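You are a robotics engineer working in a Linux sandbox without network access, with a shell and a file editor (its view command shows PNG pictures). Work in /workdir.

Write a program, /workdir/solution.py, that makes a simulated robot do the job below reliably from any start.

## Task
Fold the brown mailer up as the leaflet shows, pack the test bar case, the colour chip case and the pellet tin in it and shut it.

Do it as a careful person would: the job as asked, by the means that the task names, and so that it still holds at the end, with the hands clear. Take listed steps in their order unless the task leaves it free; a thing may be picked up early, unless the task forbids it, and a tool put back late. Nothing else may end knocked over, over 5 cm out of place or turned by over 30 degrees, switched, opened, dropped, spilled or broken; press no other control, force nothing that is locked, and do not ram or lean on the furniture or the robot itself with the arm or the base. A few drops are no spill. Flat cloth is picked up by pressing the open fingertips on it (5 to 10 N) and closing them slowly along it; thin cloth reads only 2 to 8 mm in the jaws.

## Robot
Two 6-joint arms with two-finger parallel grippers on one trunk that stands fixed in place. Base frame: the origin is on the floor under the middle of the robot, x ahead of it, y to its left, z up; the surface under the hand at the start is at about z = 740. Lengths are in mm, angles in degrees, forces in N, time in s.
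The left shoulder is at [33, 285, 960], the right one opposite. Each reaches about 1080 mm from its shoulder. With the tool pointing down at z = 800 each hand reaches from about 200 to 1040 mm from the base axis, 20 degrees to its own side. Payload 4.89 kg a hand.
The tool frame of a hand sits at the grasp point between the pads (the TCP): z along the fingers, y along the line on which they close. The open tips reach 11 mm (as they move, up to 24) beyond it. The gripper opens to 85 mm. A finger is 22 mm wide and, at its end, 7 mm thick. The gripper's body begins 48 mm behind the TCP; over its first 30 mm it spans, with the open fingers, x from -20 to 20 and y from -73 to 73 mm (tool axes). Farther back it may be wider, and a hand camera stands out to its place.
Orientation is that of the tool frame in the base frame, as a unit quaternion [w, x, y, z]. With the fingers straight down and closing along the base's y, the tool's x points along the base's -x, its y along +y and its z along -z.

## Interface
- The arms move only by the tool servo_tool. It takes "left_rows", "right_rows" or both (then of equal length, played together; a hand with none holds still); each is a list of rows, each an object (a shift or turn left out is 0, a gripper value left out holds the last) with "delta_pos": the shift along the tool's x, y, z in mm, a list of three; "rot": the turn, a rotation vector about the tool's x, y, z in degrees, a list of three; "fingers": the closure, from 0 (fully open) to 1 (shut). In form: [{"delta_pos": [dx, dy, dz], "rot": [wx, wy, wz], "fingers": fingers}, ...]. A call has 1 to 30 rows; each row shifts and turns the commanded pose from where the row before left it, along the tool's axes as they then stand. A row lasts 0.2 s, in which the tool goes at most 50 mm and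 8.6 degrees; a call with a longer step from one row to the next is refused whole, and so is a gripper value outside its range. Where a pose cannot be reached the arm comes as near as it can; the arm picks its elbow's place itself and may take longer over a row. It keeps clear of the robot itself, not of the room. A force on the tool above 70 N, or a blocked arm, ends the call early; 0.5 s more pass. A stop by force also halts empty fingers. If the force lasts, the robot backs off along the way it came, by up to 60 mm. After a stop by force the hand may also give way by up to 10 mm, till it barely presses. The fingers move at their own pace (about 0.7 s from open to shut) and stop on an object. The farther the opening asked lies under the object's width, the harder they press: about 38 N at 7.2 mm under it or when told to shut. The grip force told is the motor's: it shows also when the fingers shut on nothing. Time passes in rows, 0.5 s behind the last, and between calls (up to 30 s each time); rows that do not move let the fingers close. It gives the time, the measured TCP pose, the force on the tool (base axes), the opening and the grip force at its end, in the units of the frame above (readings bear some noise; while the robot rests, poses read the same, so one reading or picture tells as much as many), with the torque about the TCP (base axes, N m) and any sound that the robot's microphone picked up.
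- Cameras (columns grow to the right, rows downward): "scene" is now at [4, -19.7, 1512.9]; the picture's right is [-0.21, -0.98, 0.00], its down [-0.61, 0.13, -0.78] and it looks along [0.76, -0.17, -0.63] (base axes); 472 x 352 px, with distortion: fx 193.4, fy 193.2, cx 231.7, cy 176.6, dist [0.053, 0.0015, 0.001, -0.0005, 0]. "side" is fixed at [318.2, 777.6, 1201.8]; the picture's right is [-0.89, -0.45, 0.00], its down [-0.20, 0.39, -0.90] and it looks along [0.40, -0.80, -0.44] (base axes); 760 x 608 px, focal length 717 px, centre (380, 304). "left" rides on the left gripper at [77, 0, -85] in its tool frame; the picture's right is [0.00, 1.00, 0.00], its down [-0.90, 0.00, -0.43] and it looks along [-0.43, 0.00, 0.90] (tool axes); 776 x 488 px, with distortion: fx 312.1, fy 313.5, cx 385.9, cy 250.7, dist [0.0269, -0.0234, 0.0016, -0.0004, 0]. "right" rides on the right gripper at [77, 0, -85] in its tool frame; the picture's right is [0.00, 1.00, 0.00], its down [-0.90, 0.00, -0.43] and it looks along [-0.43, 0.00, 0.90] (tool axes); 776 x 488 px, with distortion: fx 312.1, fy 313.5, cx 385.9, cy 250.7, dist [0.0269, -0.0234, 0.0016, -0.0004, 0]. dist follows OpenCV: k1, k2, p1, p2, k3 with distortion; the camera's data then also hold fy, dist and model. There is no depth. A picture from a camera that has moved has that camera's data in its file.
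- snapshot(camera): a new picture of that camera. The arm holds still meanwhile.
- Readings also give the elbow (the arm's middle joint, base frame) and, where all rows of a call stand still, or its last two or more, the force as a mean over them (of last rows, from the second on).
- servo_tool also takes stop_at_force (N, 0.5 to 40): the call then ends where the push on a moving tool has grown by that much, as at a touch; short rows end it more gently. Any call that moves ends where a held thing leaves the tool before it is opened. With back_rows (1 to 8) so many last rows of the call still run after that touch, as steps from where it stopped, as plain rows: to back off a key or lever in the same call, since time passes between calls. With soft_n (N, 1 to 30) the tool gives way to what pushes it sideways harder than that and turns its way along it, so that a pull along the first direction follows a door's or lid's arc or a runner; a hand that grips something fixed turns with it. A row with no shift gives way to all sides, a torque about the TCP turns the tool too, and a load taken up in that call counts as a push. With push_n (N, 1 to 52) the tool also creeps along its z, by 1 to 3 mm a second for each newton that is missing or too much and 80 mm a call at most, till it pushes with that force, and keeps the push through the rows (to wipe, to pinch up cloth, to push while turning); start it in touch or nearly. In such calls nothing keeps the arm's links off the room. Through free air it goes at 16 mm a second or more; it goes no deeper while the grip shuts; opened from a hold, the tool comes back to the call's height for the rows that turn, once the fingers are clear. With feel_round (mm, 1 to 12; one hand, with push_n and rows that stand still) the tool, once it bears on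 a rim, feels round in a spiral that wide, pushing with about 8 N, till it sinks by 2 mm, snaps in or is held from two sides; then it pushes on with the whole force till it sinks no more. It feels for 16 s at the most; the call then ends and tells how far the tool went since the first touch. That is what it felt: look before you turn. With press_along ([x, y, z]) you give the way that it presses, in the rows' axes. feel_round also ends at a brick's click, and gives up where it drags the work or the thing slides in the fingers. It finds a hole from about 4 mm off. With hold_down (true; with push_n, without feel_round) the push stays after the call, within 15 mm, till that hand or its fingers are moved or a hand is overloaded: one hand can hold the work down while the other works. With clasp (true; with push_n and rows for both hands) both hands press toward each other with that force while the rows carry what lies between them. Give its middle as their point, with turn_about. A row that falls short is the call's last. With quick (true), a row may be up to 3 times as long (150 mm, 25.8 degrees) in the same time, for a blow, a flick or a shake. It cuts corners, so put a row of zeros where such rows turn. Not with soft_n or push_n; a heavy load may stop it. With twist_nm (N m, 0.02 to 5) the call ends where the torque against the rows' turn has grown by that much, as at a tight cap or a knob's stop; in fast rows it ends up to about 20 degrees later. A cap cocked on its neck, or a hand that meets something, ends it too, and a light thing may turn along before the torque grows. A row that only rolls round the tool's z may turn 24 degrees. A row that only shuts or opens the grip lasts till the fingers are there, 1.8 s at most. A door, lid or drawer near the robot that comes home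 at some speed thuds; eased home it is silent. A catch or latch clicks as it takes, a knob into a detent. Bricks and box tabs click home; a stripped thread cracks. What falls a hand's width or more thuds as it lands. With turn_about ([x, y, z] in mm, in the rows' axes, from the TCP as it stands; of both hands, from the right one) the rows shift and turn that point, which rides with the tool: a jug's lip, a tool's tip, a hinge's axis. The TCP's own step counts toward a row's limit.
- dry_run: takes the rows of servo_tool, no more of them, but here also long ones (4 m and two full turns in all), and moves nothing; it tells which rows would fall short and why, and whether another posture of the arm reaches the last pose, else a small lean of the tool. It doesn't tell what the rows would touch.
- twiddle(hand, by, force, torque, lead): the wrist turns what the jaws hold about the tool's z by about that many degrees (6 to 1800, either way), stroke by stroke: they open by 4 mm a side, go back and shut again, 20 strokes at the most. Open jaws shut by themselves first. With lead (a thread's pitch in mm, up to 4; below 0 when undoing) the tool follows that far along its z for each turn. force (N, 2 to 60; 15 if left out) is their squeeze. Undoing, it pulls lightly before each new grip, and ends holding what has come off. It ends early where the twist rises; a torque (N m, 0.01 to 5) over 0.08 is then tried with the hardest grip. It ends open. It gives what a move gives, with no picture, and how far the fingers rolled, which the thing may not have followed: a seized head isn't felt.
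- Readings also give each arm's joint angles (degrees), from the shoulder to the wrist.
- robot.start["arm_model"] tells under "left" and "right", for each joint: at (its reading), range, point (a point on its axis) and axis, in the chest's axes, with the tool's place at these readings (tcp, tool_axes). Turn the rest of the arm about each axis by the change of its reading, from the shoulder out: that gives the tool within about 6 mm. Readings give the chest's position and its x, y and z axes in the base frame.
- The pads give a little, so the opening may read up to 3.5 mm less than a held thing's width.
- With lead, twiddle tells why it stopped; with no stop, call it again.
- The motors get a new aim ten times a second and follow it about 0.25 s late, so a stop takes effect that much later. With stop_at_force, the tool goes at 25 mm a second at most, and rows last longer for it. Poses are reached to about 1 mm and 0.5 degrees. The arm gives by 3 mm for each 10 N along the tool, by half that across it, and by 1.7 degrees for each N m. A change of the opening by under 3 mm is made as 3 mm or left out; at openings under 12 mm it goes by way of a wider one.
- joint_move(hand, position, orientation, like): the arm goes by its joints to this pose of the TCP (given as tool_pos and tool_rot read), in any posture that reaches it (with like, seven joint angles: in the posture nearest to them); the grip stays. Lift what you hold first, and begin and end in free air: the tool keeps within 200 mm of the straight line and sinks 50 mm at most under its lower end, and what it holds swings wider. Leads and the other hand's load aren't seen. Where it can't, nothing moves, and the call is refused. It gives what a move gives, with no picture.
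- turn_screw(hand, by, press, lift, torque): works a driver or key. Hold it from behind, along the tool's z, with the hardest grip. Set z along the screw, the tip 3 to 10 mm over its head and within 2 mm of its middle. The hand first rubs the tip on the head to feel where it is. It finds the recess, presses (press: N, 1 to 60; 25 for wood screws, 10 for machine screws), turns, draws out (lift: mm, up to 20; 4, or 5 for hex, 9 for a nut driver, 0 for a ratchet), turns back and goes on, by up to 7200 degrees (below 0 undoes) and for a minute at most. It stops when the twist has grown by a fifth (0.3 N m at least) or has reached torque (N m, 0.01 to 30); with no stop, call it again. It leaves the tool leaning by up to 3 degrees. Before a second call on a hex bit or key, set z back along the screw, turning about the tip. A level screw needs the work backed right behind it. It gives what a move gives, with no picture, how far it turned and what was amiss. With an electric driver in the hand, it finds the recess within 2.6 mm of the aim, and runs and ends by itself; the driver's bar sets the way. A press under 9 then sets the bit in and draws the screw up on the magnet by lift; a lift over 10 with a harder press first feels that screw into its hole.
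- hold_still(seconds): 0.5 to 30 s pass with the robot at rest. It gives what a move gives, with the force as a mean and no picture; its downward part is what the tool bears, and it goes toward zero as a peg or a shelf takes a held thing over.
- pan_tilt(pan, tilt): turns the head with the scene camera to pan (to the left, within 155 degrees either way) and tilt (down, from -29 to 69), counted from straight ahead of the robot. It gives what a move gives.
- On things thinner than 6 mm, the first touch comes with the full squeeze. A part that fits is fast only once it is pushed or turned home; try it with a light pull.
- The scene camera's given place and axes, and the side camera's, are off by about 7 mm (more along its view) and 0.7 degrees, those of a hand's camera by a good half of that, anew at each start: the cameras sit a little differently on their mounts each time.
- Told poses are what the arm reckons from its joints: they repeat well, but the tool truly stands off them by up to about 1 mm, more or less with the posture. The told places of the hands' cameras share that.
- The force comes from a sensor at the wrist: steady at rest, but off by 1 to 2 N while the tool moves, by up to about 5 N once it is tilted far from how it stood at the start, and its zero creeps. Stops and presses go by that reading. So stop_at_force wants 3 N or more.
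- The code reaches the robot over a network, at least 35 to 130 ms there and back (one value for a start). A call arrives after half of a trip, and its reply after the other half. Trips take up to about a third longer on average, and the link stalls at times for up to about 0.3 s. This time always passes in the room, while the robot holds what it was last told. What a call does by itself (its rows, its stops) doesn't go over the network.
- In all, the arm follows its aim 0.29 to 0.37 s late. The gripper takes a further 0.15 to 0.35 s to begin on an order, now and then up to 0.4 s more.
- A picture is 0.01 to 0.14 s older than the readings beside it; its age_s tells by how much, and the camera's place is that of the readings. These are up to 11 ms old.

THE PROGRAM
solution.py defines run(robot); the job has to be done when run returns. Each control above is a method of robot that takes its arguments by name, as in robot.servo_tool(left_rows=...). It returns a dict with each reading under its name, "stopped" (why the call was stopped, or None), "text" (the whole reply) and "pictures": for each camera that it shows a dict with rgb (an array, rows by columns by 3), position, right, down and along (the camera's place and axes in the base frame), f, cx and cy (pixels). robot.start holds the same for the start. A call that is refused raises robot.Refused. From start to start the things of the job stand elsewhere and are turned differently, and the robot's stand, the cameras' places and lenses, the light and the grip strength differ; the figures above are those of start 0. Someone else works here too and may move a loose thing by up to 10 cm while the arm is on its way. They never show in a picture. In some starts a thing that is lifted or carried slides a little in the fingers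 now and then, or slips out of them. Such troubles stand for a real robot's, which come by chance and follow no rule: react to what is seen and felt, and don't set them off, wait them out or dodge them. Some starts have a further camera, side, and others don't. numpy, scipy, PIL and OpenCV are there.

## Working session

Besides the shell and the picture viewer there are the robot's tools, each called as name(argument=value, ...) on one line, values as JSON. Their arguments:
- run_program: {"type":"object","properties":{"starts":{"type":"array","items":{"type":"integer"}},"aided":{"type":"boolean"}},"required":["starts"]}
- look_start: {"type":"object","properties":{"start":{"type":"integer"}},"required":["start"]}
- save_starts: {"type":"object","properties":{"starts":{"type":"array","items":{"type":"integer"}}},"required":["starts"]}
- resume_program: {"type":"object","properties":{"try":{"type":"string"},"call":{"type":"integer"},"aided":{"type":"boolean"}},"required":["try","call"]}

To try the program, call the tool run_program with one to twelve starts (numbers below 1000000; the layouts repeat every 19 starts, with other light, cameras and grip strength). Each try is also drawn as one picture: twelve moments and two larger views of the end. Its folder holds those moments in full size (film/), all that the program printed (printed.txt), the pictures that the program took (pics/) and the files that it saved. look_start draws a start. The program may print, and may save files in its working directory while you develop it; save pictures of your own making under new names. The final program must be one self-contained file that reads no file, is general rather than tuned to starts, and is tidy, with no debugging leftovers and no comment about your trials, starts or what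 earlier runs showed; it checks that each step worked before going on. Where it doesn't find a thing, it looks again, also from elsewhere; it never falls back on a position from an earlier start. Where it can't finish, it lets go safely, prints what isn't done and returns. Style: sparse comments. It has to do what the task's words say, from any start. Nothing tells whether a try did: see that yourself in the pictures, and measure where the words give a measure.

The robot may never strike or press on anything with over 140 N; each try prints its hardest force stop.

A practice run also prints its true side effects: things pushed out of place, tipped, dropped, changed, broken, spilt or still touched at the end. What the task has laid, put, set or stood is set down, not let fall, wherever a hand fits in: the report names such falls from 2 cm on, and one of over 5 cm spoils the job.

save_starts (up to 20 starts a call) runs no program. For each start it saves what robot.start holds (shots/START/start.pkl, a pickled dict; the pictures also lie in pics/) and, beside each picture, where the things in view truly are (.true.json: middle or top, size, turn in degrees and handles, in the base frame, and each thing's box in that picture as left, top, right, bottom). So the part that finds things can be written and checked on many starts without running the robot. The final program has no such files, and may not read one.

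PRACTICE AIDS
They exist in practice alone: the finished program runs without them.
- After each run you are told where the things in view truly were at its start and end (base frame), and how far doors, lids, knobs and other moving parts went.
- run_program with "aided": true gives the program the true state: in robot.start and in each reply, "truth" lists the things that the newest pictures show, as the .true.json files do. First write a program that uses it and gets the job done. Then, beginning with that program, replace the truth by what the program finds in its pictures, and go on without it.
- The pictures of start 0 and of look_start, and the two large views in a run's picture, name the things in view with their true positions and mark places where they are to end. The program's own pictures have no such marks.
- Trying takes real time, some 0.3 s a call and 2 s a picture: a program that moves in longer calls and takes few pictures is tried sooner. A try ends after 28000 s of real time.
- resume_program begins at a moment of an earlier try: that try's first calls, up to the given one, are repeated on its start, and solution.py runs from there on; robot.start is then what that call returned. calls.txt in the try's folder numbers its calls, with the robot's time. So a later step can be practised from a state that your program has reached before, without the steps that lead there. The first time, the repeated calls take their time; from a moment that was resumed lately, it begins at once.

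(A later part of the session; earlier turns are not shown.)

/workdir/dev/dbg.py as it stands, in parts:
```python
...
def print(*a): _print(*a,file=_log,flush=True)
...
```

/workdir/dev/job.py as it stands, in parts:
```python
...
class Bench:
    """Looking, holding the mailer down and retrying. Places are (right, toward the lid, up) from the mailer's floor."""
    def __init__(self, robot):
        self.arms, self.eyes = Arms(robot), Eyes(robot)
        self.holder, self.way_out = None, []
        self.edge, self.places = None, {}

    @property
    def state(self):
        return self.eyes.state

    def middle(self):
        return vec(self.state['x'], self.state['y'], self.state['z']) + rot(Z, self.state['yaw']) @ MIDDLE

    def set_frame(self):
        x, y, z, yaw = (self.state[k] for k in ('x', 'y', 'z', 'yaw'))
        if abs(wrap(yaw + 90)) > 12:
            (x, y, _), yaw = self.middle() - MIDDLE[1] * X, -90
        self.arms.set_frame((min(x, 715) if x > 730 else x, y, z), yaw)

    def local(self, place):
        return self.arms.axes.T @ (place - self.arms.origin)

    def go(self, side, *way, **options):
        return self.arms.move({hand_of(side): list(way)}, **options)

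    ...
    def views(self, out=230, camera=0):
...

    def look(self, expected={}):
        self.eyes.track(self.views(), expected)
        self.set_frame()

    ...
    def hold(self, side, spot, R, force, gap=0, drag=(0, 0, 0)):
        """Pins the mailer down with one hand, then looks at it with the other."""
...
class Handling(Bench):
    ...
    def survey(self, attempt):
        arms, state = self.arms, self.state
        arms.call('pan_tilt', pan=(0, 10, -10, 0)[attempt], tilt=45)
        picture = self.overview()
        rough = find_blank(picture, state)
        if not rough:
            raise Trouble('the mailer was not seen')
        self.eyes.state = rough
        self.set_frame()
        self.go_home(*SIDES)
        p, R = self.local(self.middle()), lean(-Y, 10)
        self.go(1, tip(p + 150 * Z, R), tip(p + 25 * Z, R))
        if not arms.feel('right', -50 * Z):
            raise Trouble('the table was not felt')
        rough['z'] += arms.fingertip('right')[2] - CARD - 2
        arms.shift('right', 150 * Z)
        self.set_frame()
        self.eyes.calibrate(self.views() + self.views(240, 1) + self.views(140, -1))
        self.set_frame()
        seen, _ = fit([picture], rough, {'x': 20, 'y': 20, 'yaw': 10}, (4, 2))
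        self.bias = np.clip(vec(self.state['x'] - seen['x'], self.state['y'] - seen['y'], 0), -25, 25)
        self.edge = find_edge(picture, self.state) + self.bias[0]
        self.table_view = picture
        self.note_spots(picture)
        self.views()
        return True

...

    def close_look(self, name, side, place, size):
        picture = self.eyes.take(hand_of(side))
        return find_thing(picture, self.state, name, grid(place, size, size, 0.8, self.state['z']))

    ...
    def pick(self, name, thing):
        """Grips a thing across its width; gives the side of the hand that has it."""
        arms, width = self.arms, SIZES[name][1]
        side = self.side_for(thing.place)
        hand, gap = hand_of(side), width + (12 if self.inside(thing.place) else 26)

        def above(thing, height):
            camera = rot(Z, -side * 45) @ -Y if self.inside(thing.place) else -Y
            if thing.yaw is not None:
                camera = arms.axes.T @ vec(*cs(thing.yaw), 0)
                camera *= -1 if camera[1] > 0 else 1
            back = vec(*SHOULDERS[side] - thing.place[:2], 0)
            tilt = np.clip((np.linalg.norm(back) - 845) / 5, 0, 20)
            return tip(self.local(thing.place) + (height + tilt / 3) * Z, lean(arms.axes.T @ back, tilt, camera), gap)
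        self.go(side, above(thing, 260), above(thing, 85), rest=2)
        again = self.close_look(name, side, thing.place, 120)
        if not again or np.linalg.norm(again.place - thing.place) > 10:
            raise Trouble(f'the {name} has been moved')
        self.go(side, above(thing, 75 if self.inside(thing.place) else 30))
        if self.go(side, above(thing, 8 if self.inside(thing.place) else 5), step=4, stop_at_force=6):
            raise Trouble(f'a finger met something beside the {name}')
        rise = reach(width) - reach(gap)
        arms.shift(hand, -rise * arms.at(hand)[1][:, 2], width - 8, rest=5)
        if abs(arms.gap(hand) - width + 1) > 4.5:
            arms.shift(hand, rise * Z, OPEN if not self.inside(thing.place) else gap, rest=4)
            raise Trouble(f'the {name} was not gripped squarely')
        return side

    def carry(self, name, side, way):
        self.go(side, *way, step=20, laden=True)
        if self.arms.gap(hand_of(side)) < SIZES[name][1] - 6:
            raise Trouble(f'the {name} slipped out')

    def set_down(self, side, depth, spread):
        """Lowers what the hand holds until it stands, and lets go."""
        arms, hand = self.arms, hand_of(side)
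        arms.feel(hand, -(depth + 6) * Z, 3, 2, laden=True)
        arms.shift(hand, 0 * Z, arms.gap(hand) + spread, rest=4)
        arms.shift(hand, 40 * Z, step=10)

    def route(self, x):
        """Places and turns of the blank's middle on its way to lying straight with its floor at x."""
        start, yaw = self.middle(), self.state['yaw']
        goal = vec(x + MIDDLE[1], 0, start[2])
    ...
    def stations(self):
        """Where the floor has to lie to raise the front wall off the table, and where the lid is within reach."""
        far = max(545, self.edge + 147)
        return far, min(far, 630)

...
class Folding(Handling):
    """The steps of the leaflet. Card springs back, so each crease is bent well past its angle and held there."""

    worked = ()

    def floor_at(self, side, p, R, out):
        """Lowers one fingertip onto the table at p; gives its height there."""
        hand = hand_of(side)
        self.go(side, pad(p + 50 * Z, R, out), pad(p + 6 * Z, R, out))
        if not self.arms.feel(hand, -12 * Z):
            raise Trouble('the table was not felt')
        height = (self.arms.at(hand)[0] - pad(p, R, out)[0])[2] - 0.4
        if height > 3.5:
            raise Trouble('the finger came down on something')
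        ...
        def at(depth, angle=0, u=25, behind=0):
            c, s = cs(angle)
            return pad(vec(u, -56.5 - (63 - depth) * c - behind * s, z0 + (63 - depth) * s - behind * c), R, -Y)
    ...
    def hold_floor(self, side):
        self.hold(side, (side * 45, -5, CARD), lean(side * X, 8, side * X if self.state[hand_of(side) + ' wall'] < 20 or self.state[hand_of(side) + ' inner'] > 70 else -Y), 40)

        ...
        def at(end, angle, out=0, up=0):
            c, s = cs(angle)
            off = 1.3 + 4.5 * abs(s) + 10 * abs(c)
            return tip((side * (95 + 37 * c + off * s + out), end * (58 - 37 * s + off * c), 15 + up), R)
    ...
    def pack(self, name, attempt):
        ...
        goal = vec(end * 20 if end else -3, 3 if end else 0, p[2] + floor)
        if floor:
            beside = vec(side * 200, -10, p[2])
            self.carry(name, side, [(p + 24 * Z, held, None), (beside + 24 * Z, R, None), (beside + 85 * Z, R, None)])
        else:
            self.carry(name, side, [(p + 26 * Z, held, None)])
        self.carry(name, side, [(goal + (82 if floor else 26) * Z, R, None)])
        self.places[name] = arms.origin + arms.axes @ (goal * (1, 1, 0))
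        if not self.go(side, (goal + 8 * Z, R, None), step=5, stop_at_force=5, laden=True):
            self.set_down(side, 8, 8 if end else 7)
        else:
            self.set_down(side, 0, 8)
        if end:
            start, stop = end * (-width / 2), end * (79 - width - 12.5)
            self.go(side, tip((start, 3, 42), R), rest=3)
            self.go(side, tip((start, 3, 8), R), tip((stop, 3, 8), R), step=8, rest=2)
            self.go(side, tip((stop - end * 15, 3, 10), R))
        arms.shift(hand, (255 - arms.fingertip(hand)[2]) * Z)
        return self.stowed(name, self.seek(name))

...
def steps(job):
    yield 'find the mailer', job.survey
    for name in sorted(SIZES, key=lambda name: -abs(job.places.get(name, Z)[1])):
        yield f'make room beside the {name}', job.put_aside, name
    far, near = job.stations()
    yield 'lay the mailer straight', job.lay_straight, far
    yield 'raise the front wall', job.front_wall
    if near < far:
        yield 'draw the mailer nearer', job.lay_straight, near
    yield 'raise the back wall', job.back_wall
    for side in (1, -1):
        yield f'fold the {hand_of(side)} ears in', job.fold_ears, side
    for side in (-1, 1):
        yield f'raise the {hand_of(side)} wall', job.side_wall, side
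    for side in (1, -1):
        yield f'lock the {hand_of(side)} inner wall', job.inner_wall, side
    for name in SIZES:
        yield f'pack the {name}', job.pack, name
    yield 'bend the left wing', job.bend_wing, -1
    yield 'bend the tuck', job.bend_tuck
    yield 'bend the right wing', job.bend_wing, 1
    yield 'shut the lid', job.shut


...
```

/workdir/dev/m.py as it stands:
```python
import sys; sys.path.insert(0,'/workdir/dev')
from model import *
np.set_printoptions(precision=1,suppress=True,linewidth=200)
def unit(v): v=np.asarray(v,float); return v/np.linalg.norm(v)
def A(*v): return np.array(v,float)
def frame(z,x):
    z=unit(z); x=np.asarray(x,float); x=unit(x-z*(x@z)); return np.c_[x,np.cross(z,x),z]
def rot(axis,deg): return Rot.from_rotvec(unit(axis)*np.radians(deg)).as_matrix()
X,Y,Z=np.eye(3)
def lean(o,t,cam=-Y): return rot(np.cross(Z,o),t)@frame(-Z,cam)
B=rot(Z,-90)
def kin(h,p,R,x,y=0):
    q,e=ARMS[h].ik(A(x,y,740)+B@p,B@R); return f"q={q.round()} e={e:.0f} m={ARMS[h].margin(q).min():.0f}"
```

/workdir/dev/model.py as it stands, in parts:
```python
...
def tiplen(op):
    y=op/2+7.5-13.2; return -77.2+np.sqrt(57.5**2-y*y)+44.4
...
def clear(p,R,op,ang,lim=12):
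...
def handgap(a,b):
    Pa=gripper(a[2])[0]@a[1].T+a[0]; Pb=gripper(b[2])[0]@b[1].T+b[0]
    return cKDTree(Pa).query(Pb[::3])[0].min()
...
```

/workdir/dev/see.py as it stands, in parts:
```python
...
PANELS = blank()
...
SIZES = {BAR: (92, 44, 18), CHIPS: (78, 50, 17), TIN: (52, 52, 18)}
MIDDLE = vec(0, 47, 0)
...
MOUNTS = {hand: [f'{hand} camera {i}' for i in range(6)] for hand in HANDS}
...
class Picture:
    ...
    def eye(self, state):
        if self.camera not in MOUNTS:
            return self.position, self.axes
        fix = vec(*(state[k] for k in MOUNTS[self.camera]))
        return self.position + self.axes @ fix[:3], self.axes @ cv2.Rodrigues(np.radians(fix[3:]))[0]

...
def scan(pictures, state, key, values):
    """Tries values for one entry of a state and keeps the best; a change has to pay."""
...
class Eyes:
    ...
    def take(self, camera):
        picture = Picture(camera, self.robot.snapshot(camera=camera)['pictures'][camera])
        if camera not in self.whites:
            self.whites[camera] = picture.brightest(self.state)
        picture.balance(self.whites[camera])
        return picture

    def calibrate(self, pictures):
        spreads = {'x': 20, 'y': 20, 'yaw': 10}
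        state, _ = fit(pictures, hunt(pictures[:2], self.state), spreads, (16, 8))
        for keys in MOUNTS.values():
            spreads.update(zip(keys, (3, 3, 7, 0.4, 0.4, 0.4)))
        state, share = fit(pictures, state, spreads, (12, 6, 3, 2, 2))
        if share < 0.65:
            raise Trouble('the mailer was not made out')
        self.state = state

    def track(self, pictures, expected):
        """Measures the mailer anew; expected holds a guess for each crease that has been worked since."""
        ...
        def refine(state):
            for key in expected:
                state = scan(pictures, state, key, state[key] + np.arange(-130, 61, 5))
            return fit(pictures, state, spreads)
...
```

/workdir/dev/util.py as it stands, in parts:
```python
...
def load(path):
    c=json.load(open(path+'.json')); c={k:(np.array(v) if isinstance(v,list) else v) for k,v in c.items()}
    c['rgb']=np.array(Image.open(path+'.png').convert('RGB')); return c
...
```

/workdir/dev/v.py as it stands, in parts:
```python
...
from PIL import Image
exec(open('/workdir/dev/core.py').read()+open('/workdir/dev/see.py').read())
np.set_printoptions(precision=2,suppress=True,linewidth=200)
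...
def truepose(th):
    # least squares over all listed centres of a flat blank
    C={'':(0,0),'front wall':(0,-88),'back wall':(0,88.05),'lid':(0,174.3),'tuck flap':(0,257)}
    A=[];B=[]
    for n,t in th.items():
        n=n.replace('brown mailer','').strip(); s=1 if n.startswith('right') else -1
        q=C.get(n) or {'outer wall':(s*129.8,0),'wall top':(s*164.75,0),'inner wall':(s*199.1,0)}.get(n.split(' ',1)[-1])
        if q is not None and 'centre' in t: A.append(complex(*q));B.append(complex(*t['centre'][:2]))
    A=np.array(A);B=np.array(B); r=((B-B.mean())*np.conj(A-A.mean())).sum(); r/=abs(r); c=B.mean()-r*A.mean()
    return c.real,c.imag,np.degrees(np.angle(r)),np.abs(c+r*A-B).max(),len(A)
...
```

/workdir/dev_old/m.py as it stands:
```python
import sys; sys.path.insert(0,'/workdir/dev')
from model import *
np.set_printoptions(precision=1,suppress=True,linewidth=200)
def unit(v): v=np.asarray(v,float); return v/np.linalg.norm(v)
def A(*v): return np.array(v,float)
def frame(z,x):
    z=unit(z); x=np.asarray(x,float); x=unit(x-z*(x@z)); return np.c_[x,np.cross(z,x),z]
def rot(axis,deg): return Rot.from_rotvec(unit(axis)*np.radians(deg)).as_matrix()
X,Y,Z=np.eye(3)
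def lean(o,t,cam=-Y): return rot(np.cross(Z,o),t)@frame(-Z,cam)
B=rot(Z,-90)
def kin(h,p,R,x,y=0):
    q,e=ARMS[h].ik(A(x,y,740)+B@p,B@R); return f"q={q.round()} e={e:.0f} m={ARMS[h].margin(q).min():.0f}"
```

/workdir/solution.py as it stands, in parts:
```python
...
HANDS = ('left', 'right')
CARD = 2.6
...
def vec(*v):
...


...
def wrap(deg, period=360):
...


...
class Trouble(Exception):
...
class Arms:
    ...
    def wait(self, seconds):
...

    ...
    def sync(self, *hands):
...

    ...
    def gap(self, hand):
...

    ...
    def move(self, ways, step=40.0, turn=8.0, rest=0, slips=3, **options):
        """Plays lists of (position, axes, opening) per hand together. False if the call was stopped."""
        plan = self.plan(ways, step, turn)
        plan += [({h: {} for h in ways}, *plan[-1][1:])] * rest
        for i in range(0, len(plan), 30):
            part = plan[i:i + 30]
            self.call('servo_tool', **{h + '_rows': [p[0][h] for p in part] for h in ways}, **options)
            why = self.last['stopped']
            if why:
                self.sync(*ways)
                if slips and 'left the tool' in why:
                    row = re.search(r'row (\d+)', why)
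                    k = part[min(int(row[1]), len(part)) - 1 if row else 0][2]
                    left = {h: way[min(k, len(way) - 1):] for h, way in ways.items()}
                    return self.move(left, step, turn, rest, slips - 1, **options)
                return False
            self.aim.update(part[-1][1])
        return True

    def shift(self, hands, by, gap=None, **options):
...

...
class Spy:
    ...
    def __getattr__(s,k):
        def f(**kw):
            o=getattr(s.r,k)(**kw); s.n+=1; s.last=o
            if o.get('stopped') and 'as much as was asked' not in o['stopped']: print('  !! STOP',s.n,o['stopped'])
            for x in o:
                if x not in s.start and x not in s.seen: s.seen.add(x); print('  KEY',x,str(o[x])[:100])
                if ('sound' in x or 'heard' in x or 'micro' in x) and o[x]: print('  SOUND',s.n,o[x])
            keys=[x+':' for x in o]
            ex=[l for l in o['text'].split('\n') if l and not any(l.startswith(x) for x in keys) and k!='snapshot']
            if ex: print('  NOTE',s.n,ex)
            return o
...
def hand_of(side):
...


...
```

```bash
cd /workdir && cat > tmp/h.py <<'E'
exec(open('/workdir/dev/m.py').read())
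def tip(p,R,g=0): return A(*p)-R[:,2]*tiplen(g),R,g
for LO,LI in ((48,26),(58,35)):
  ang=dict(F=87,B=87,LFE=87,RFE=87,LBE=87,RBE=87,LO=LO,LT=4,LI=LI,RO=90,RT=90,RI=90)
  print(LO)
  for u,v,cam,l in ((-45,-5,-X,8),(-10,-5,-X,5),(-45,-5,-Y,8),(-35,-5,unit((-.6,-1,0)),8),(-45,-5,unit((-.6,-1,0)),8),(-45,-5,unit((-1,-1,0)),5)):
    R=lean(-X,l,cam); h=tip((u,v,2.6),R)
    gaps=[handgap(h,tip(p,lean(X,t),g)) for p,t,g in (((95,0,20),0,11),((95,0,20),0,34),((78,0,28),13,40),((95,0,53),0,0))]
    print('  ',u,v,cam.round(1),{k:x for k,x in clear(*h,ang,15).items() if 'base' not in k},np.round(gaps),kin('left',h[0],R,545),kin('left',h[0],R,630)[-10:])
ang=dict(F=87,B=87,LFE=87,RFE=87,LBE=87,RBE=87,LO=58,LT=4,LI=35)
R=lean(-X,8,-Y)
for p in ((-57,-5,125),(-57,-5,150),(-120,-14,145),(-160,-18,158),(-215,-25,175)): print(p,clear(*tip(p,R),ang,25))
E
python3 tmp/h.py
```

```text
48
   -45 -5 [-1. -0. -0.] {'F:f': 8.8, 'lid:f': 2.5, 'LI:c': -1.2, 'table:f': 8.5} [63. 60. 61. 58.] q=[ 22.  34. 109. 146.  83. -68.] e=0 m=55 ] e=0 m=68
   -10 -5 [-1. -0. -0.] {'F:f': 9.3, 'lid:f': 2.6, 'table:f': 8.9} [22. 19. 19. 16.] q=[ 26.  36. 104. 142.  86. -64.] e=0 m=60 ] e=0 m=70
   -45 -5 [-0. -1. -0.] {'LFE:f': 5.1, 'LBE:f': 9.0, 'table:f': 7.8} [30. 29. 35. 48.] q=[ 22.  34. 109. 146.  83.  22.] e=0 m=55 ] e=0 m=68
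   -35 -5 [-0.5 -0.9  0. ] {'LBE:f': 12.7, 'table:f': 7.5} [28. 28. 33. 36.] q=[ 23.  34. 108. 146.  83.  -8.] e=0 m=56 ] e=0 m=69
   -45 -5 [-0.5 -0.9  0. ] {'LFE:f': 12.4, 'LBE:f': 7.0, 'table:f': 7.5} [36. 36. 42. 46.] q=[ 22.  34. 109. 146.  83.  -9.] e=0 m=55 ] e=0 m=68
   -45 -5 [-0.7 -0.7  0. ] {'lid:f': 12.3, 'LBE:f': 10.7, 'LW:f': 12.2, 'table:f': 8.3} [37. 34. 42. 39.] q=[ 23.  34. 108. 144.  85. -22.] e=0 m=56 ] e=0 m=69
58
   -45 -5 [-1. -0. -0.] {'F:f': 8.8, 'lid:f': 2.5, 'LI:c': -1.2, 'table:f': 8.5} [63. 60. 61. 58.] q=[ 22.  34. 109. 146.  83. -68.] e=0 m=55 ] e=0 m=68
   -10 -5 [-1. -0. -0.] {'F:f': 9.3, 'lid:f': 2.6, 'LI:c': -0.9, 'table:f': 8.9} [22. 19. 19. 16.] q=[ 26.  36. 104. 142.  86. -64.] e=0 m=60 ] e=0 m=70
   -45 -5 [-0. -1. -0.] {'LFE:f': 5.1, 'LBE:f': 9.0, 'LI:f': 11.7, 'table:f': 7.8} [30. 29. 35. 48.] q=[ 22.  34. 109. 146.  83.  22.] e=0 m=55 ] e=0 m=68
   -35 -5 [-0.5 -0.9  0. ] {'LBE:f': 12.7, 'table:f': 7.5} [28. 28. 33. 36.] q=[ 23.  34. 108. 146.  83.  -8.] e=0 m=56 ] e=0 m=69
   -45 -5 [-0.5 -0.9  0. ] {'LFE:f': 12.4, 'LBE:f': 7.0, 'LI:f': 14.3, 'LI:b': 13.1, 'LI:c': 8.9, 'table:f': 7.5} [36. 36. 42. 46.] q=[ 22.  34. 109. 146.  83.  -9.] e=0 m=55 ] e=0 m=68
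   -45 -5 [-0.7 -0.7  0. ] {'lid:f': 12.3, 'LBE:f': 10.7, 'LI:c': -1.0, 'LW:f': 12.2, 'table:f': 8.3} [37. 34. 42. 39.] q=[ 23.  34. 108. 144.  85. -22.] e=0 m=56 ] e=0 m=69
(-57, -5, 125) {}
(-57, -5, 150) {}
(-120, -14, 145) {'LI:p': 20.6}
(-160, -18, 158) {}
(-215, -25, 175) {}
```

```bash
cd /workdir && python3 - <<'E'
s=open('dev/job.py').read()
a=s.index("        self.hold(side, (side * 45, -5, CARD)"); b=s.index("\n",a)
s=s[:a]+"        self.hold(side, (side * 35, -5, CARD), lean(side * X, 8, (side * 0.6, -1, 0)), 40)"+s[b:]
s=s.replace("""        if abs(wrap(yaw + 90)) > 12:
            (x, y, _), yaw = self.middle() - MIDDLE[1] * X, -90
        self.arms.set_frame((min(x, 715) if x > 730 else x, y, z), yaw)""","""        if abs(wrap(yaw + 90)) > 12 or x > 730:
            x, y, yaw = min(self.middle()[0] - MIDDLE[1], 700), self.middle()[1], -90
        self.arms.set_frame((x, y, z), yaw)""")
s=s.replace("def look(self, expected={}):\n        self.eyes.track(self.views(), expected)","def look(self, expected=None):\n        self.eyes.track(self.views(), expected or {})")
s=s.replace("        self.edge, self.places = None, {}\n","        self.worked, self.load = (), None\n        self.edge, self.places, self.bias, self.table_view = None, {}, np.zeros(3), None\n")
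s=s.replace("    worked = ()\n\n","")
s=s.replace("""            raise Trouble(f'the {name} was not gripped squarely')
        return side
""","""            raise Trouble(f'the {name} was not gripped squarely')
        self.load = name, side, arms.at(hand)
        return side

    def withdraw(self):
        \"\"\"First puts back what a hand still holds.\"\"\"
        if self.load:
            name, side, (p, R) = self.load
            self.load = None
            self.arms.wait(0.5)
            if abs(self.arms.gap(hand_of(side)) - SIZES[name][1]) < 6:
                self.arms.sync(hand_of(side))
                now, held = self.arms.at(hand_of(side))
                self.carry(name, side, [(now * (1, 1, 0) + 100 * Z, held, None), (p + 85 * Z, R, None), (p + 10 * Z, R, None)])
                self.set_down(side, 10, 10)
                self.places[name] = self.arms.origin + self.arms.axes @ (p * (1, 1, 0))
        super().withdraw()
""")
s=s.replace("""        arms.shift(hand, 0 * Z, arms.gap(hand) + spread, rest=4)
""","""        self.load = None
        arms.shift(hand, 0 * Z, arms.gap(hand) + spread, rest=4)
""")
s=s.replace("""        if not self.go(side, (goal + 8 * Z, R, None), step=5, stop_at_force=5, laden=True):
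            self.set_down(side, 8, 8 if end else 7)
        else:
            self.set_down(side, 0, 8)
""","""        self.go(side, (goal + 9 * Z, R, None), step=5, stop_at_force=5, laden=True)
        if arms.at(hand)[0][2] > goal[2] + 11:
            raise Trouble(f'the {name} met something on its way down')
        self.set_down(side, 9, 8 if end else 7)
""")
open('dev/job.py','w').write(s)
s=open('dev/see.py').read()
s=s.replace("state = scan(pictures, state, key, state[key] + np.arange(-130, 61, 5))","state = scan(pictures, state, key, [state[key], *range(-45, 126, 5)])")
open('dev/see.py','w').write(s)
E
cat > dev/dbg.py <<'E'

import time, pickle
np.set_printoptions(precision=1, suppress=True, linewidth=220)
_log=open('log.txt','w'); _print=print
def print(*a): _print(*a,file=_log,flush=True)
TH={}; SPY=[None]
class Spy:
    def __init__(s,r,n=0): s.r=r; s.start=r.start; s.Refused=r.Refused; s.n=n; s.last=r.start; SPY[0]=s; s.t=r.start.get('time',0)
    def __getattr__(s,k):
        def f(**kw):
            o=getattr(s.r,k)(**kw); s.n+=1; s.last=o; s.t=o.get('time',s.t)
            if k=='snapshot': TH.update({t['name'].replace('brown mailer ',''):{**t,'n':s.n} for t in o.get('truth',[])})
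            if o.get('stopped') and 'as much as was asked' not in o['stopped']: print('  !! STOP',s.n,o['stopped'][:110])
            if o.get('heard'): print('  SOUND',s.n,o['heard'])
            if k!='snapshot' and 'left_ft_force' in o:
                print('   c',s.n,k[:5],f"t={s.t:.0f}",*(f"{h[0]}:{JOB[0].arms.local((vec(*o[h+'_tool_pos']),np.eye(3)))[0]} F={JOB[0].arms.axes.T@vec(*o[h+'_ft_force'])} o={o[h+'_opening']}" for h in HANDS if h+'_rows' in kw or k!='servo_tool'),'touch' if o.get('stopped') else '',
                      *(f"{TN[n]}={t['now']:.0f}" for n,t in ((t['name'].replace('brown mailer ',''),t) for t in o.get('truth',[])) if n in TN and TN[n] in JOB[0].worked))
            return o
        return f
JOB=[None]
TN={'front wall':'front','back wall':'back','lid':'lid','tuck flap':'tuck'}
for h in HANDS: TN.update({f'{h} front ear':f'{h} front ear',f'{h} back ear':f'{h} back ear',f'{h} outer wall':f'{h} wall',f'{h} wall top':f'{h} top',f'{h} inner wall':f'{h} inner',f'{h} lid wing':f'{h} wing'})
def ab(n): return ''.join(w[0] for w in n.split()).upper()+('g' if 'wing' in n else '') if ' ' in n else n
def report(tag,st,share,keys):
    m=TH.get('brown mailer'); tr={TN[n]:t['now'] for n,t in TH.items() if n in TN and t['n']>SPY[0].n-2}
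    o=f"  {tag} #{SPY[0].n} q={share:.2f} at={vec(st['x'],st['y'],st['yaw'])}"
    if m and m['n']>SPY[0].n-2: o+=f" err={vec(st['x']-m['centre'][0],st['y']-m['centre'][1],wrap(st['yaw']-m['yaw']))}"
    o+=' '+' '.join(f"{ab(k)}={st[k]:.0f}"+(f"/{tr[k]:.0f}" if k in tr else '') for k in PANELS if k in keys or abs(st[k]-tr.get(k,st[k]))>4)
    print(o)
def hook(cls,name,after):
    old=getattr(cls,name)
    def f(s,*a,**k):
        r=old(s,*a,**k); after(s,r,*a); return r
    setattr(cls,name,f)
def _tracked(s,r,P,e):
    report('look',s.state,s.share,e); LOOKS.append((SPY[0].n,[p.camera for p in P],e,dict(s.state),{n:t for n,t in TH.items() if t['n']>SPY[0].n-2},dict(s.whites))); pickle.dump(LOOKS,open('looks.pkl','wb'))
LOOKS=[]
hook(Eyes,'track',_tracked)
hook(Eyes,'calibrate',lambda s,r,P:(report('cal',s.state,1,()),print('  z',s.state['z'],*(vec(*(s.state[k] for k in MOUNTS[h])) for h in HANDS))))
def _thing(s,r,name,*a):
    t=TH.get(name)
    print('  see',SPY[0].n,name[:4],r and (s.local(r.place)[:2],r.sure),r and t and ((r.place-t['centre'])[:2],r.yaw is not None and round(wrap(r.yaw-t['yaw'],180),1),t['centre'][2],t['tilt']))
hook(Handling,'close_look',_thing)
hook(Handling,'note_spots',lambda s,r,p:print('  spots edge',round(s.edge),{k[:4]:((v-TH[k]['centre'])[:2] if k in TH else v[:2]) for k,v in s.places.items()}))
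_achieve=Bench.achieve
SKIP=[None]
def achieve(s,what,*a,**k):
    if SKIP[0] and SKIP[0]!=what: return
    SKIP[0]=None
    print('STEP',what,'call',SPY[0].n,f't={SPY[0].t:.0f}')
    d={k:v for k,v in vars(s).items() if k not in('arms','eyes','table_view')}
    SAVED[what]=pickle.dumps((SPY[0].n,d,s.eyes.state,s.eyes.whites,s.arms.aim,s.arms.origin,s.arms.axes)); pickle.dump(SAVED,open('saved.pkl','wb'))
    if what==globals().get('UNTIL'): raise SystemExit
    return _achieve(s,what,*a,**k)
SAVED={}
Bench.achieve=achieve
_init=Bench.__init__
def init(s,robot):
    _init(s,robot); JOB[0]=s
    if 'RESUME' in globals():
        n,d,s.eyes.state,s.eyes.whites,s.arms.aim,s.arms.origin,s.arms.axes=pickle.loads(RESUME[1]); vars(s).update(d); SKIP[0]=RESUME[0]; SPY[0].n=n
Bench.__init__=init
_run=run
def run(robot):
    t=time.time()
    try: _run(Spy(robot))
    except SystemExit: pass
    print('END',f't={SPY[0].t:.0f} real={time.time()-t:.0f}')
E
cat > B <<'E'
#!/usr/bin/env python3
# ./B [final] [until=STEP] [from=RUN:STEP]
import sys,pickle,ast
src=''.join(open(f'/workdir/dev/{f}.py').read() for f in ('core','see','job'))
if 'final' not in sys.argv:
    src+=open('/workdir/dev/dbg.py').read()
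    for a in sys.argv[1:]:
        k,v=a.split('=',1)
        if k=='until': src+=f'UNTIL={v!r}\n'
        if k=='from':
            r,w=v.split(':'); S=pickle.load(open(f'/workdir/runs/{r}/saved.pkl','rb')); w=[x for x in S if w in x][0]
            src+=f'RESUME={(w,S[w])!r}\n'; print(w,'call',pickle.loads(S[w])[0])
        if k=='with': src+=open(f'/workdir/dev/{v}.py').read()
ast.parse(src); open('/workdir/solution.py','w').write(src)
E
cat > L <<'E'
#!/bin/bash
# ./L [run prefix]: short logs
P=${1:-$(ls /workdir/runs | tail -1 | cut -d_ -f1)}
for D in /workdir/runs/${P}*; do echo "== $(basename $D)"; grep -v "^   c " $D/log.txt | cut -c1-170; grep -A12 Traceback $D/printed.txt | tail -4; done; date
E
./B until='raise the front wall'; python3 -c "
exec(open('/workdir/solution.py').read().split('import time, pickle')[0])"; rm -f log.txt LL LS
```

```text
(no output)
```

run_program(starts=[1,6,16], aided=true)

```text
start 1: the program ran to its end; ended at 298 s after 264 calls; force stops 0; side effects: none; picture: runs/034_start1/film.png
truly, at the start (base frame, mm): brown mailer middle [780.0, 50.0, 742.0], turned 138.0 degrees; test bar case middle [644.0, 333.0, 749.0], turned -128.0 degrees; brown mailer inside top [777.0, 47.0, 743.0], turned 138.0 degrees; colour chip case middle [790.0, 301.0, 748.0], turned -125.0 degrees; pellet tin middle [684.0, -355.0, 749.0], turned -7.0 degrees; brown mailer tuck flap middle [610.0, -142.0, 742.0], turned to -0.0 degrees (shut 90.0, open 0.0); brown mailer right front ear middle [748.0, 195.0, 742.0], turned to -0.0 degrees (shut 90.0, open 0.0); brown mailer left lid wing middle [747.0, -154.0, 742.0], turned to 0.0 degrees (shut 90.0, open 0.0); brown mailer right inner wall middle [631.0, 182.0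, 741.0], turned to 0.0 degrees (shut 90.0, open 0.0); brown mailer lid middle [664.0, -80.0, 742.0], turned to 0.0 degrees (shut 90.0, open 0.0); brown mailer right wall top middle [657.0, 160.0, 741.0], turned to 0.0 degrees (shut 90.0, open 0.0); brown mailer right outer wall middle [683.0, 137.0, 742.0], turned to -0.0 degrees (shut 90.0, open 0.0); brown mailer left back ear middle [812.0, -94.0, 741.0], turned to 0.0 degrees (shut 90.0, open 0.0); brown mailer right lid wing middle [582.0, -7.0, 742.0], turned to 0.0 degrees (shut 90.0, open 0.0); brown mailer back wall middle [722.0, -16.0, 741.0], turned to 0.0 degrees (shut 90.0, open 0.0); brown mailer front wall middle [838.0, 116.0, 742.0], turned to -0.0 degrees (shut 90.0, open 0.0)
truly, at the end (base frame, mm): brown mailer middle [780.0, 50.0, 742.0], turned 138.0 degrees; test bar case middle [644.0, 333.0, 749.0], turned -128.0 degrees; brown mailer inside top [777.0, 47.0, 743.0], turned 138.0 degrees; colour chip case middle [790.0, 301.0, 748.0], turned -125.0 degrees; pellet tin middle [684.0, -355.0, 749.0], turned -7.0 degrees; brown mailer right inner wall middle [631.0, 182.0, 742.0], turned to -0.0 degrees (shut 90.0, open 0.0); brown mailer tuck flap middle [610.0, -142.0, 742.0], turned to -0.0 degrees (shut 90.0, open 0.0); brown mailer right wall top middle [657.0, 160.0, 742.0], turned to -0.0 degrees (shut 90.0, open 0.0); brown mailer right front ear middle [748.0, 195.0, 742.0], turned to -0.0 degrees (shut 90.0, open 0.0); brown mailer left lid wing middle [747.0, -154.0, 742.0], turned to -0.0 degrees (shut 90.0, open 0.0); brown mailer right outer wall middle [683.0, 137.0, 742.0], turned to 0.0 degrees (shut 90.0, open 0.0); brown mailer lid middle [664.0, -80.0, 742.0], turned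 to 0.0 degrees (shut 90.0, open 0.0); brown mailer right back ear middle [633.0, 65.0, 742.0], turned to 0.0 degrees (shut 90.0, open 0.0); brown mailer left back ear middle [812.0, -94.0, 742.0], turned to 0.0 degrees (shut 90.0, open 0.0); brown mailer back wall middle [722.0, -16.0, 741.0], turned to 0.0 degrees (shut 90.0, open 0.0); brown mailer front wall middle [838.0, 116.0, 742.0], turned to -0.0 degrees (shut 90.0, open 0.0)
truly, parts that move: brown mailer tuck flap turns from 90 (shut) to 0 (open) degrees: -0 at the start, -0 to -0 on the way, -0 at the end; brown mailer right front ear turns from 90 (shut) to 0 (open) degrees: -0 at the start, -0 to -0 on the way, -0 at the end; brown mailer left lid wing turns from 90 (shut) to 0 (open) degrees: 0 at the start, 0 to 0 on the way, -0 at the end; brown mailer right inner wall turns from 90 (shut) to 0 (open) degrees: 0 at the start, 0 to 0 on the way, -0 at the end; brown mailer lid turns from 90 (shut) to 0 (open) degrees: 0 at the start, 0 to 0 on the way, 0 at the end; brown mailer right wall top turns from 90 (shut) to 0 (open) degrees: 0 at the start, 0 to 0 on the way, -0 at the end; brown mailer right outer wall turns from 90 (shut) to 0 (open) degrees: -0 at the start, -0 to -0 on the way, 0 at the end; brown mailer left back ear turns from 90 (shut) to 0 (open) degrees: 0 at the start, 0 to 0 on the way, 0 at the end

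start 6: the program ran to its end; ended at 136 s after 83 calls; force stops 0; side effects: none; picture: runs/034_start6/film.png
truly, at the start (base frame, mm): brown mailer middle [704.0, 81.0, 741.0], turned -105.0 degrees; test bar case middle [737.0, 376.0, 749.0], turned 59.0 degrees; brown mailer inside top [708.0, 80.0, 743.0], turned -105.0 degrees; colour chip case middle [880.0, 384.0, 748.0], turned 151.0 degrees; pellet tin middle [916.0, -157.0, 749.0], turned 161.0 degrees; brown mailer right inner wall middle [651.0, -111.0, 741.0], turned to 0.0 degrees (shut 90.0, open 0.0); brown mailer right front ear middle [589.0, -12.0, 741.0], turned to -0.0 degrees (shut 90.0, open 0.0); brown mailer right wall top middle [660.0, -78.0, 741.0], turned to 0.0 degrees (shut 90.0, open 0.0); brown mailer left inner wall middle [756.0, 273.0, 741.0], turned to 0.0 degrees (shut 90.0, open 0.0); brown mailer left front ear middle [652.0, 220.0, 741.0], turned to -0.0 degrees (shut 90.0, open 0.0); brown mailer right outer wall middle [670.0, -44.0, 741.0], turned to -0.0 degrees (shut 90.0, open 0.0); brown mailer left wall top middle [747.0, 240.0, 741.0], turned to 0.0 degrees (shut 90.0, open 0.0); brown mailer left outer wall middle [738.0, 206.0, 741.0], turned to -0.0 degrees (shut 90.0, open 0.0); brown mailer right back ear middle [756.0, -58.0, 741.0], turned to 0.0 degrees (shut 90.0, open 0.0); brown mailer front wall middle [619.0, 104.0, 741.0], turned to 0.0 degrees (shut 90.0, open 0.0); brown mailer left back ear middle [819.0, 174.0, 741.0], turned to 0.0 degrees (shut 90.0, open 0.0)
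truly, at the end (base frame, mm): brown mailer middle [666.0, 9.0, 742.0], turned -91.0 degrees; test bar case middle [693.0, 458.0, 749.0], turned 59.0 degrees; brown mailer inside top [670.0, 9.0, 743.0], turned -91.0 degrees; colour chip case middle [833.0, 480.0, 748.0], turned 150.0 degrees; pellet tin middle [851.0, -302.0, 749.0], turned 162.0 degrees; brown mailer left wall top middle [670.0, 174.0, 742.0], turned to -0.1 degrees (shut 90.0, open 0.0); brown mailer left inner wall middle [671.0, 208.0, 741.0], turned to 0.1 degrees (shut 90.0, open 0.0); brown mailer right inner wall middle [660.0, -190.0, 741.0], turned to 0.1 degrees (shut 90.0, open 0.0); brown mailer left outer wall middle [669.0, 139.0, 742.0], turned to 0.0 degrees (shut 90.0, open 0.0); brown mailer right wall top middle [661.0, -156.0, 742.0], turned to -0.1 degrees (shut 90.0, open 0.0); brown mailer left back ear middle [755.0, 126.0, 742.0], turned to 0.1 degrees (shut 90.0, open 0.0); brown mailer right back ear middle [749.0, -113.0, 742.0], turned to 0.0 degrees (shut 90.0, open 0.0); brown mailer right outer wall middle [662.0, -121.0, 742.0], turned to 0.0 degrees (shut 90.0, open 0.0); brown mailer left front ear middle [582.0, 131.0, 742.0], turned to 0.1 degrees (shut 90.0, open 0.0); brown mailer left lid wing middle [843.0, 114.0, 742.0], turned to 0.0 degrees (shut 90.0, open 0.0); brown mailer right lid wing middle [838.0, -106.0, 742.0], turned to 0.0 degrees (shut 90.0, open 0.0)
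truly, parts that move: brown mailer right inner wall turns from 90 (shut) to 0 (open) degrees: 0 at the start, 0 to 0.3 on the way, 0.1 at the end; brown mailer right front ear turns from 90 (shut) to 0 (open) degrees: -0 at the start, -0 to -0 on the way, 0 at the end; brown mailer right wall top turns from 90 (shut) to 0 (open) degrees: 0 at the start, -0.2 to 0 on the way, -0.1 at the end; brown mailer left inner wall turns from 90 (shut) to 0 (open) degrees: 0 at the start, 0 to 0.7 on the way, 0.1 at the end; brown mailer left front ear turns from 90 (shut) to 0 (open) degrees: -0 at the start, -0 to 0.1 on the way, 0.1 at the end; brown mailer right outer wall turns from 90 (shut) to 0 (open) degrees: -0 at the start, -0 to -0 on the way, 0 at the end; brown mailer left wall top turns from 90 (shut) to 0 (open) degrees: 0 at the start, -0.6 to 0 on the way, -0.1 at the end; brown mailer left outer wall turns from 90 (shut) to 0 (open) degrees: -0 at the start, -0 to -0 on the way, 0 at the end

start 16: the program ran to its end; ended at 196 s after 137 calls; force stops 0; side effects: none; picture: runs/034_start16/film.png
truly, at the start (base frame, mm): brown mailer middle [746.0, -75.0, 741.0], turned -80.0 degrees; test bar case middle [827.0, 257.0, 749.0], turned 159.0 degrees; brown mailer inside top [750.0, -74.0, 743.0], turned -80.0 degrees; colour chip case middle [638.0, 304.0, 748.0], turned 90.0 degrees; pellet tin middle [703.0, -449.0, 749.0], turned -30.0 degrees; brown mailer right inner wall middle [781.0, -271.0, 741.0], turned to 0.0 degrees (shut 90.0, open 0.0); brown mailer right wall top middle [775.0, -237.0, 741.0], turned to 0.0 degrees (shut 90.0, open 0.0); brown mailer right front ear middle [682.0, -208.0, 741.0], turned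 to -0.0 degrees (shut 90.0, open 0.0); brown mailer right outer wall middle [769.0, -203.0, 741.0], turned to -0.0 degrees (shut 90.0, open 0.0); brown mailer left inner wall middle [711.0, 121.0, 741.0], turned to 0.0 degrees (shut 90.0, open 0.0); brown mailer right back ear middle [853.0, -178.0, 741.0], turned to 0.0 degrees (shut 90.0, open 0.0); brown mailer left wall top middle [717.0, 88.0, 741.0], turned to 0.0 degrees (shut 90.0, open 0.0); brown mailer front wall middle [660.0, -90.0, 741.0], turned to 0.0 degrees (shut 90.0, open 0.0); brown mailer left front ear middle [640.0, 28.0, 741.0], turned to -0.0 degrees (shut 90.0, open 0.0); brown mailer left outer wall middle [724.0, 53.0, 741.0], turned to -0.0 degrees (shut 90.0, open 0.0); brown mailer right lid wing middle [938.0, -153.0, 741.0], turned to 0.0 degrees (shut 90.0, open 0.0)
truly, at the end (base frame, mm): brown mailer middle [716.0, -6.0, 742.0], turned -89.0 degrees; test bar case middle [824.0, 359.0, 749.0], turned 159.0 degrees; brown mailer inside top [720.0, -6.0, 743.0], turned -89.0 degrees; colour chip case middle [645.0, 380.0, 748.0], turned 90.0 degrees; pellet tin middle [703.0, -449.0, 749.0], turned -30.0 degrees; brown mailer right wall top middle [718.0, -170.0, 742.0], turned to -0.1 degrees (shut 90.0, open 0.0); brown mailer left wall top middle [715.0, 159.0, 742.0], turned to -0.1 degrees (shut 90.0, open 0.0); brown mailer left inner wall middle [714.0, 193.0, 741.0], turned to 0.1 degrees (shut 90.0, open 0.0); brown mailer right inner wall middle [719.0, -205.0, 742.0], turned to 0.1 degrees (shut 90.0, open 0.0); brown mailer right outer wall middle [718.0, -136.0, 742.0], turned to 0.0 degrees (shut 90.0, open 0.0); brown mailer right back ear middle [804.0, -125.0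, 742.0], turned to 0.0 degrees (shut 90.0, open 0.0); brown mailer left outer wall middle [715.0, 124.0, 742.0], turned to 0.0 degrees (shut 90.0, open 0.0); brown mailer left back ear middle [802.0, 115.0, 742.0], turned to 0.1 degrees (shut 90.0, open 0.0); brown mailer right front ear middle [631.0, -127.0, 742.0], turned to 0.1 degrees (shut 90.0, open 0.0); brown mailer right lid wing middle [892.0, -114.0, 742.0], turned to 0.0 degrees (shut 90.0, open 0.0); brown mailer left lid wing middle [890.0, 107.0, 742.0], turned to 0.1 degrees (shut 90.0, open 0.0)
truly, parts that move: brown mailer right inner wall turns from 90 (shut) to 0 (open) degrees: 0 at the start, 0 to 0.5 on the way, 0.1 at the end; brown mailer right wall top turns from 90 (shut) to 0 (open) degrees: 0 at the start, -0.5 to 0 on the way, -0.1 at the end; brown mailer right front ear turns from 90 (shut) to 0 (open) degrees: -0 at the start, -0 to 0.1 on the way, 0.1 at the end; brown mailer right outer wall turns from 90 (shut) to 0 (open) degrees: -0 at the start, -0 to -0 on the way, 0 at the end; brown mailer left inner wall turns from 90 (shut) to 0 (open) degrees: 0 at the start, 0 to 0.2 on the way, 0.1 at the end; brown mailer right back ear turns from 90 (shut) to 0 (open) degrees: 0 at the start, 0 to 0 on the way, 0 at the end; brown mailer left wall top turns from 90 (shut) to 0 (open) degrees: 0 at the start, -0.2 to 0 on the way, -0.1 at the end; brown mailer front wall turns from 90 (shut) to 0 (open) degrees: 0 at the start, 0 to 0.1 on the way, 0.1 at the end
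```

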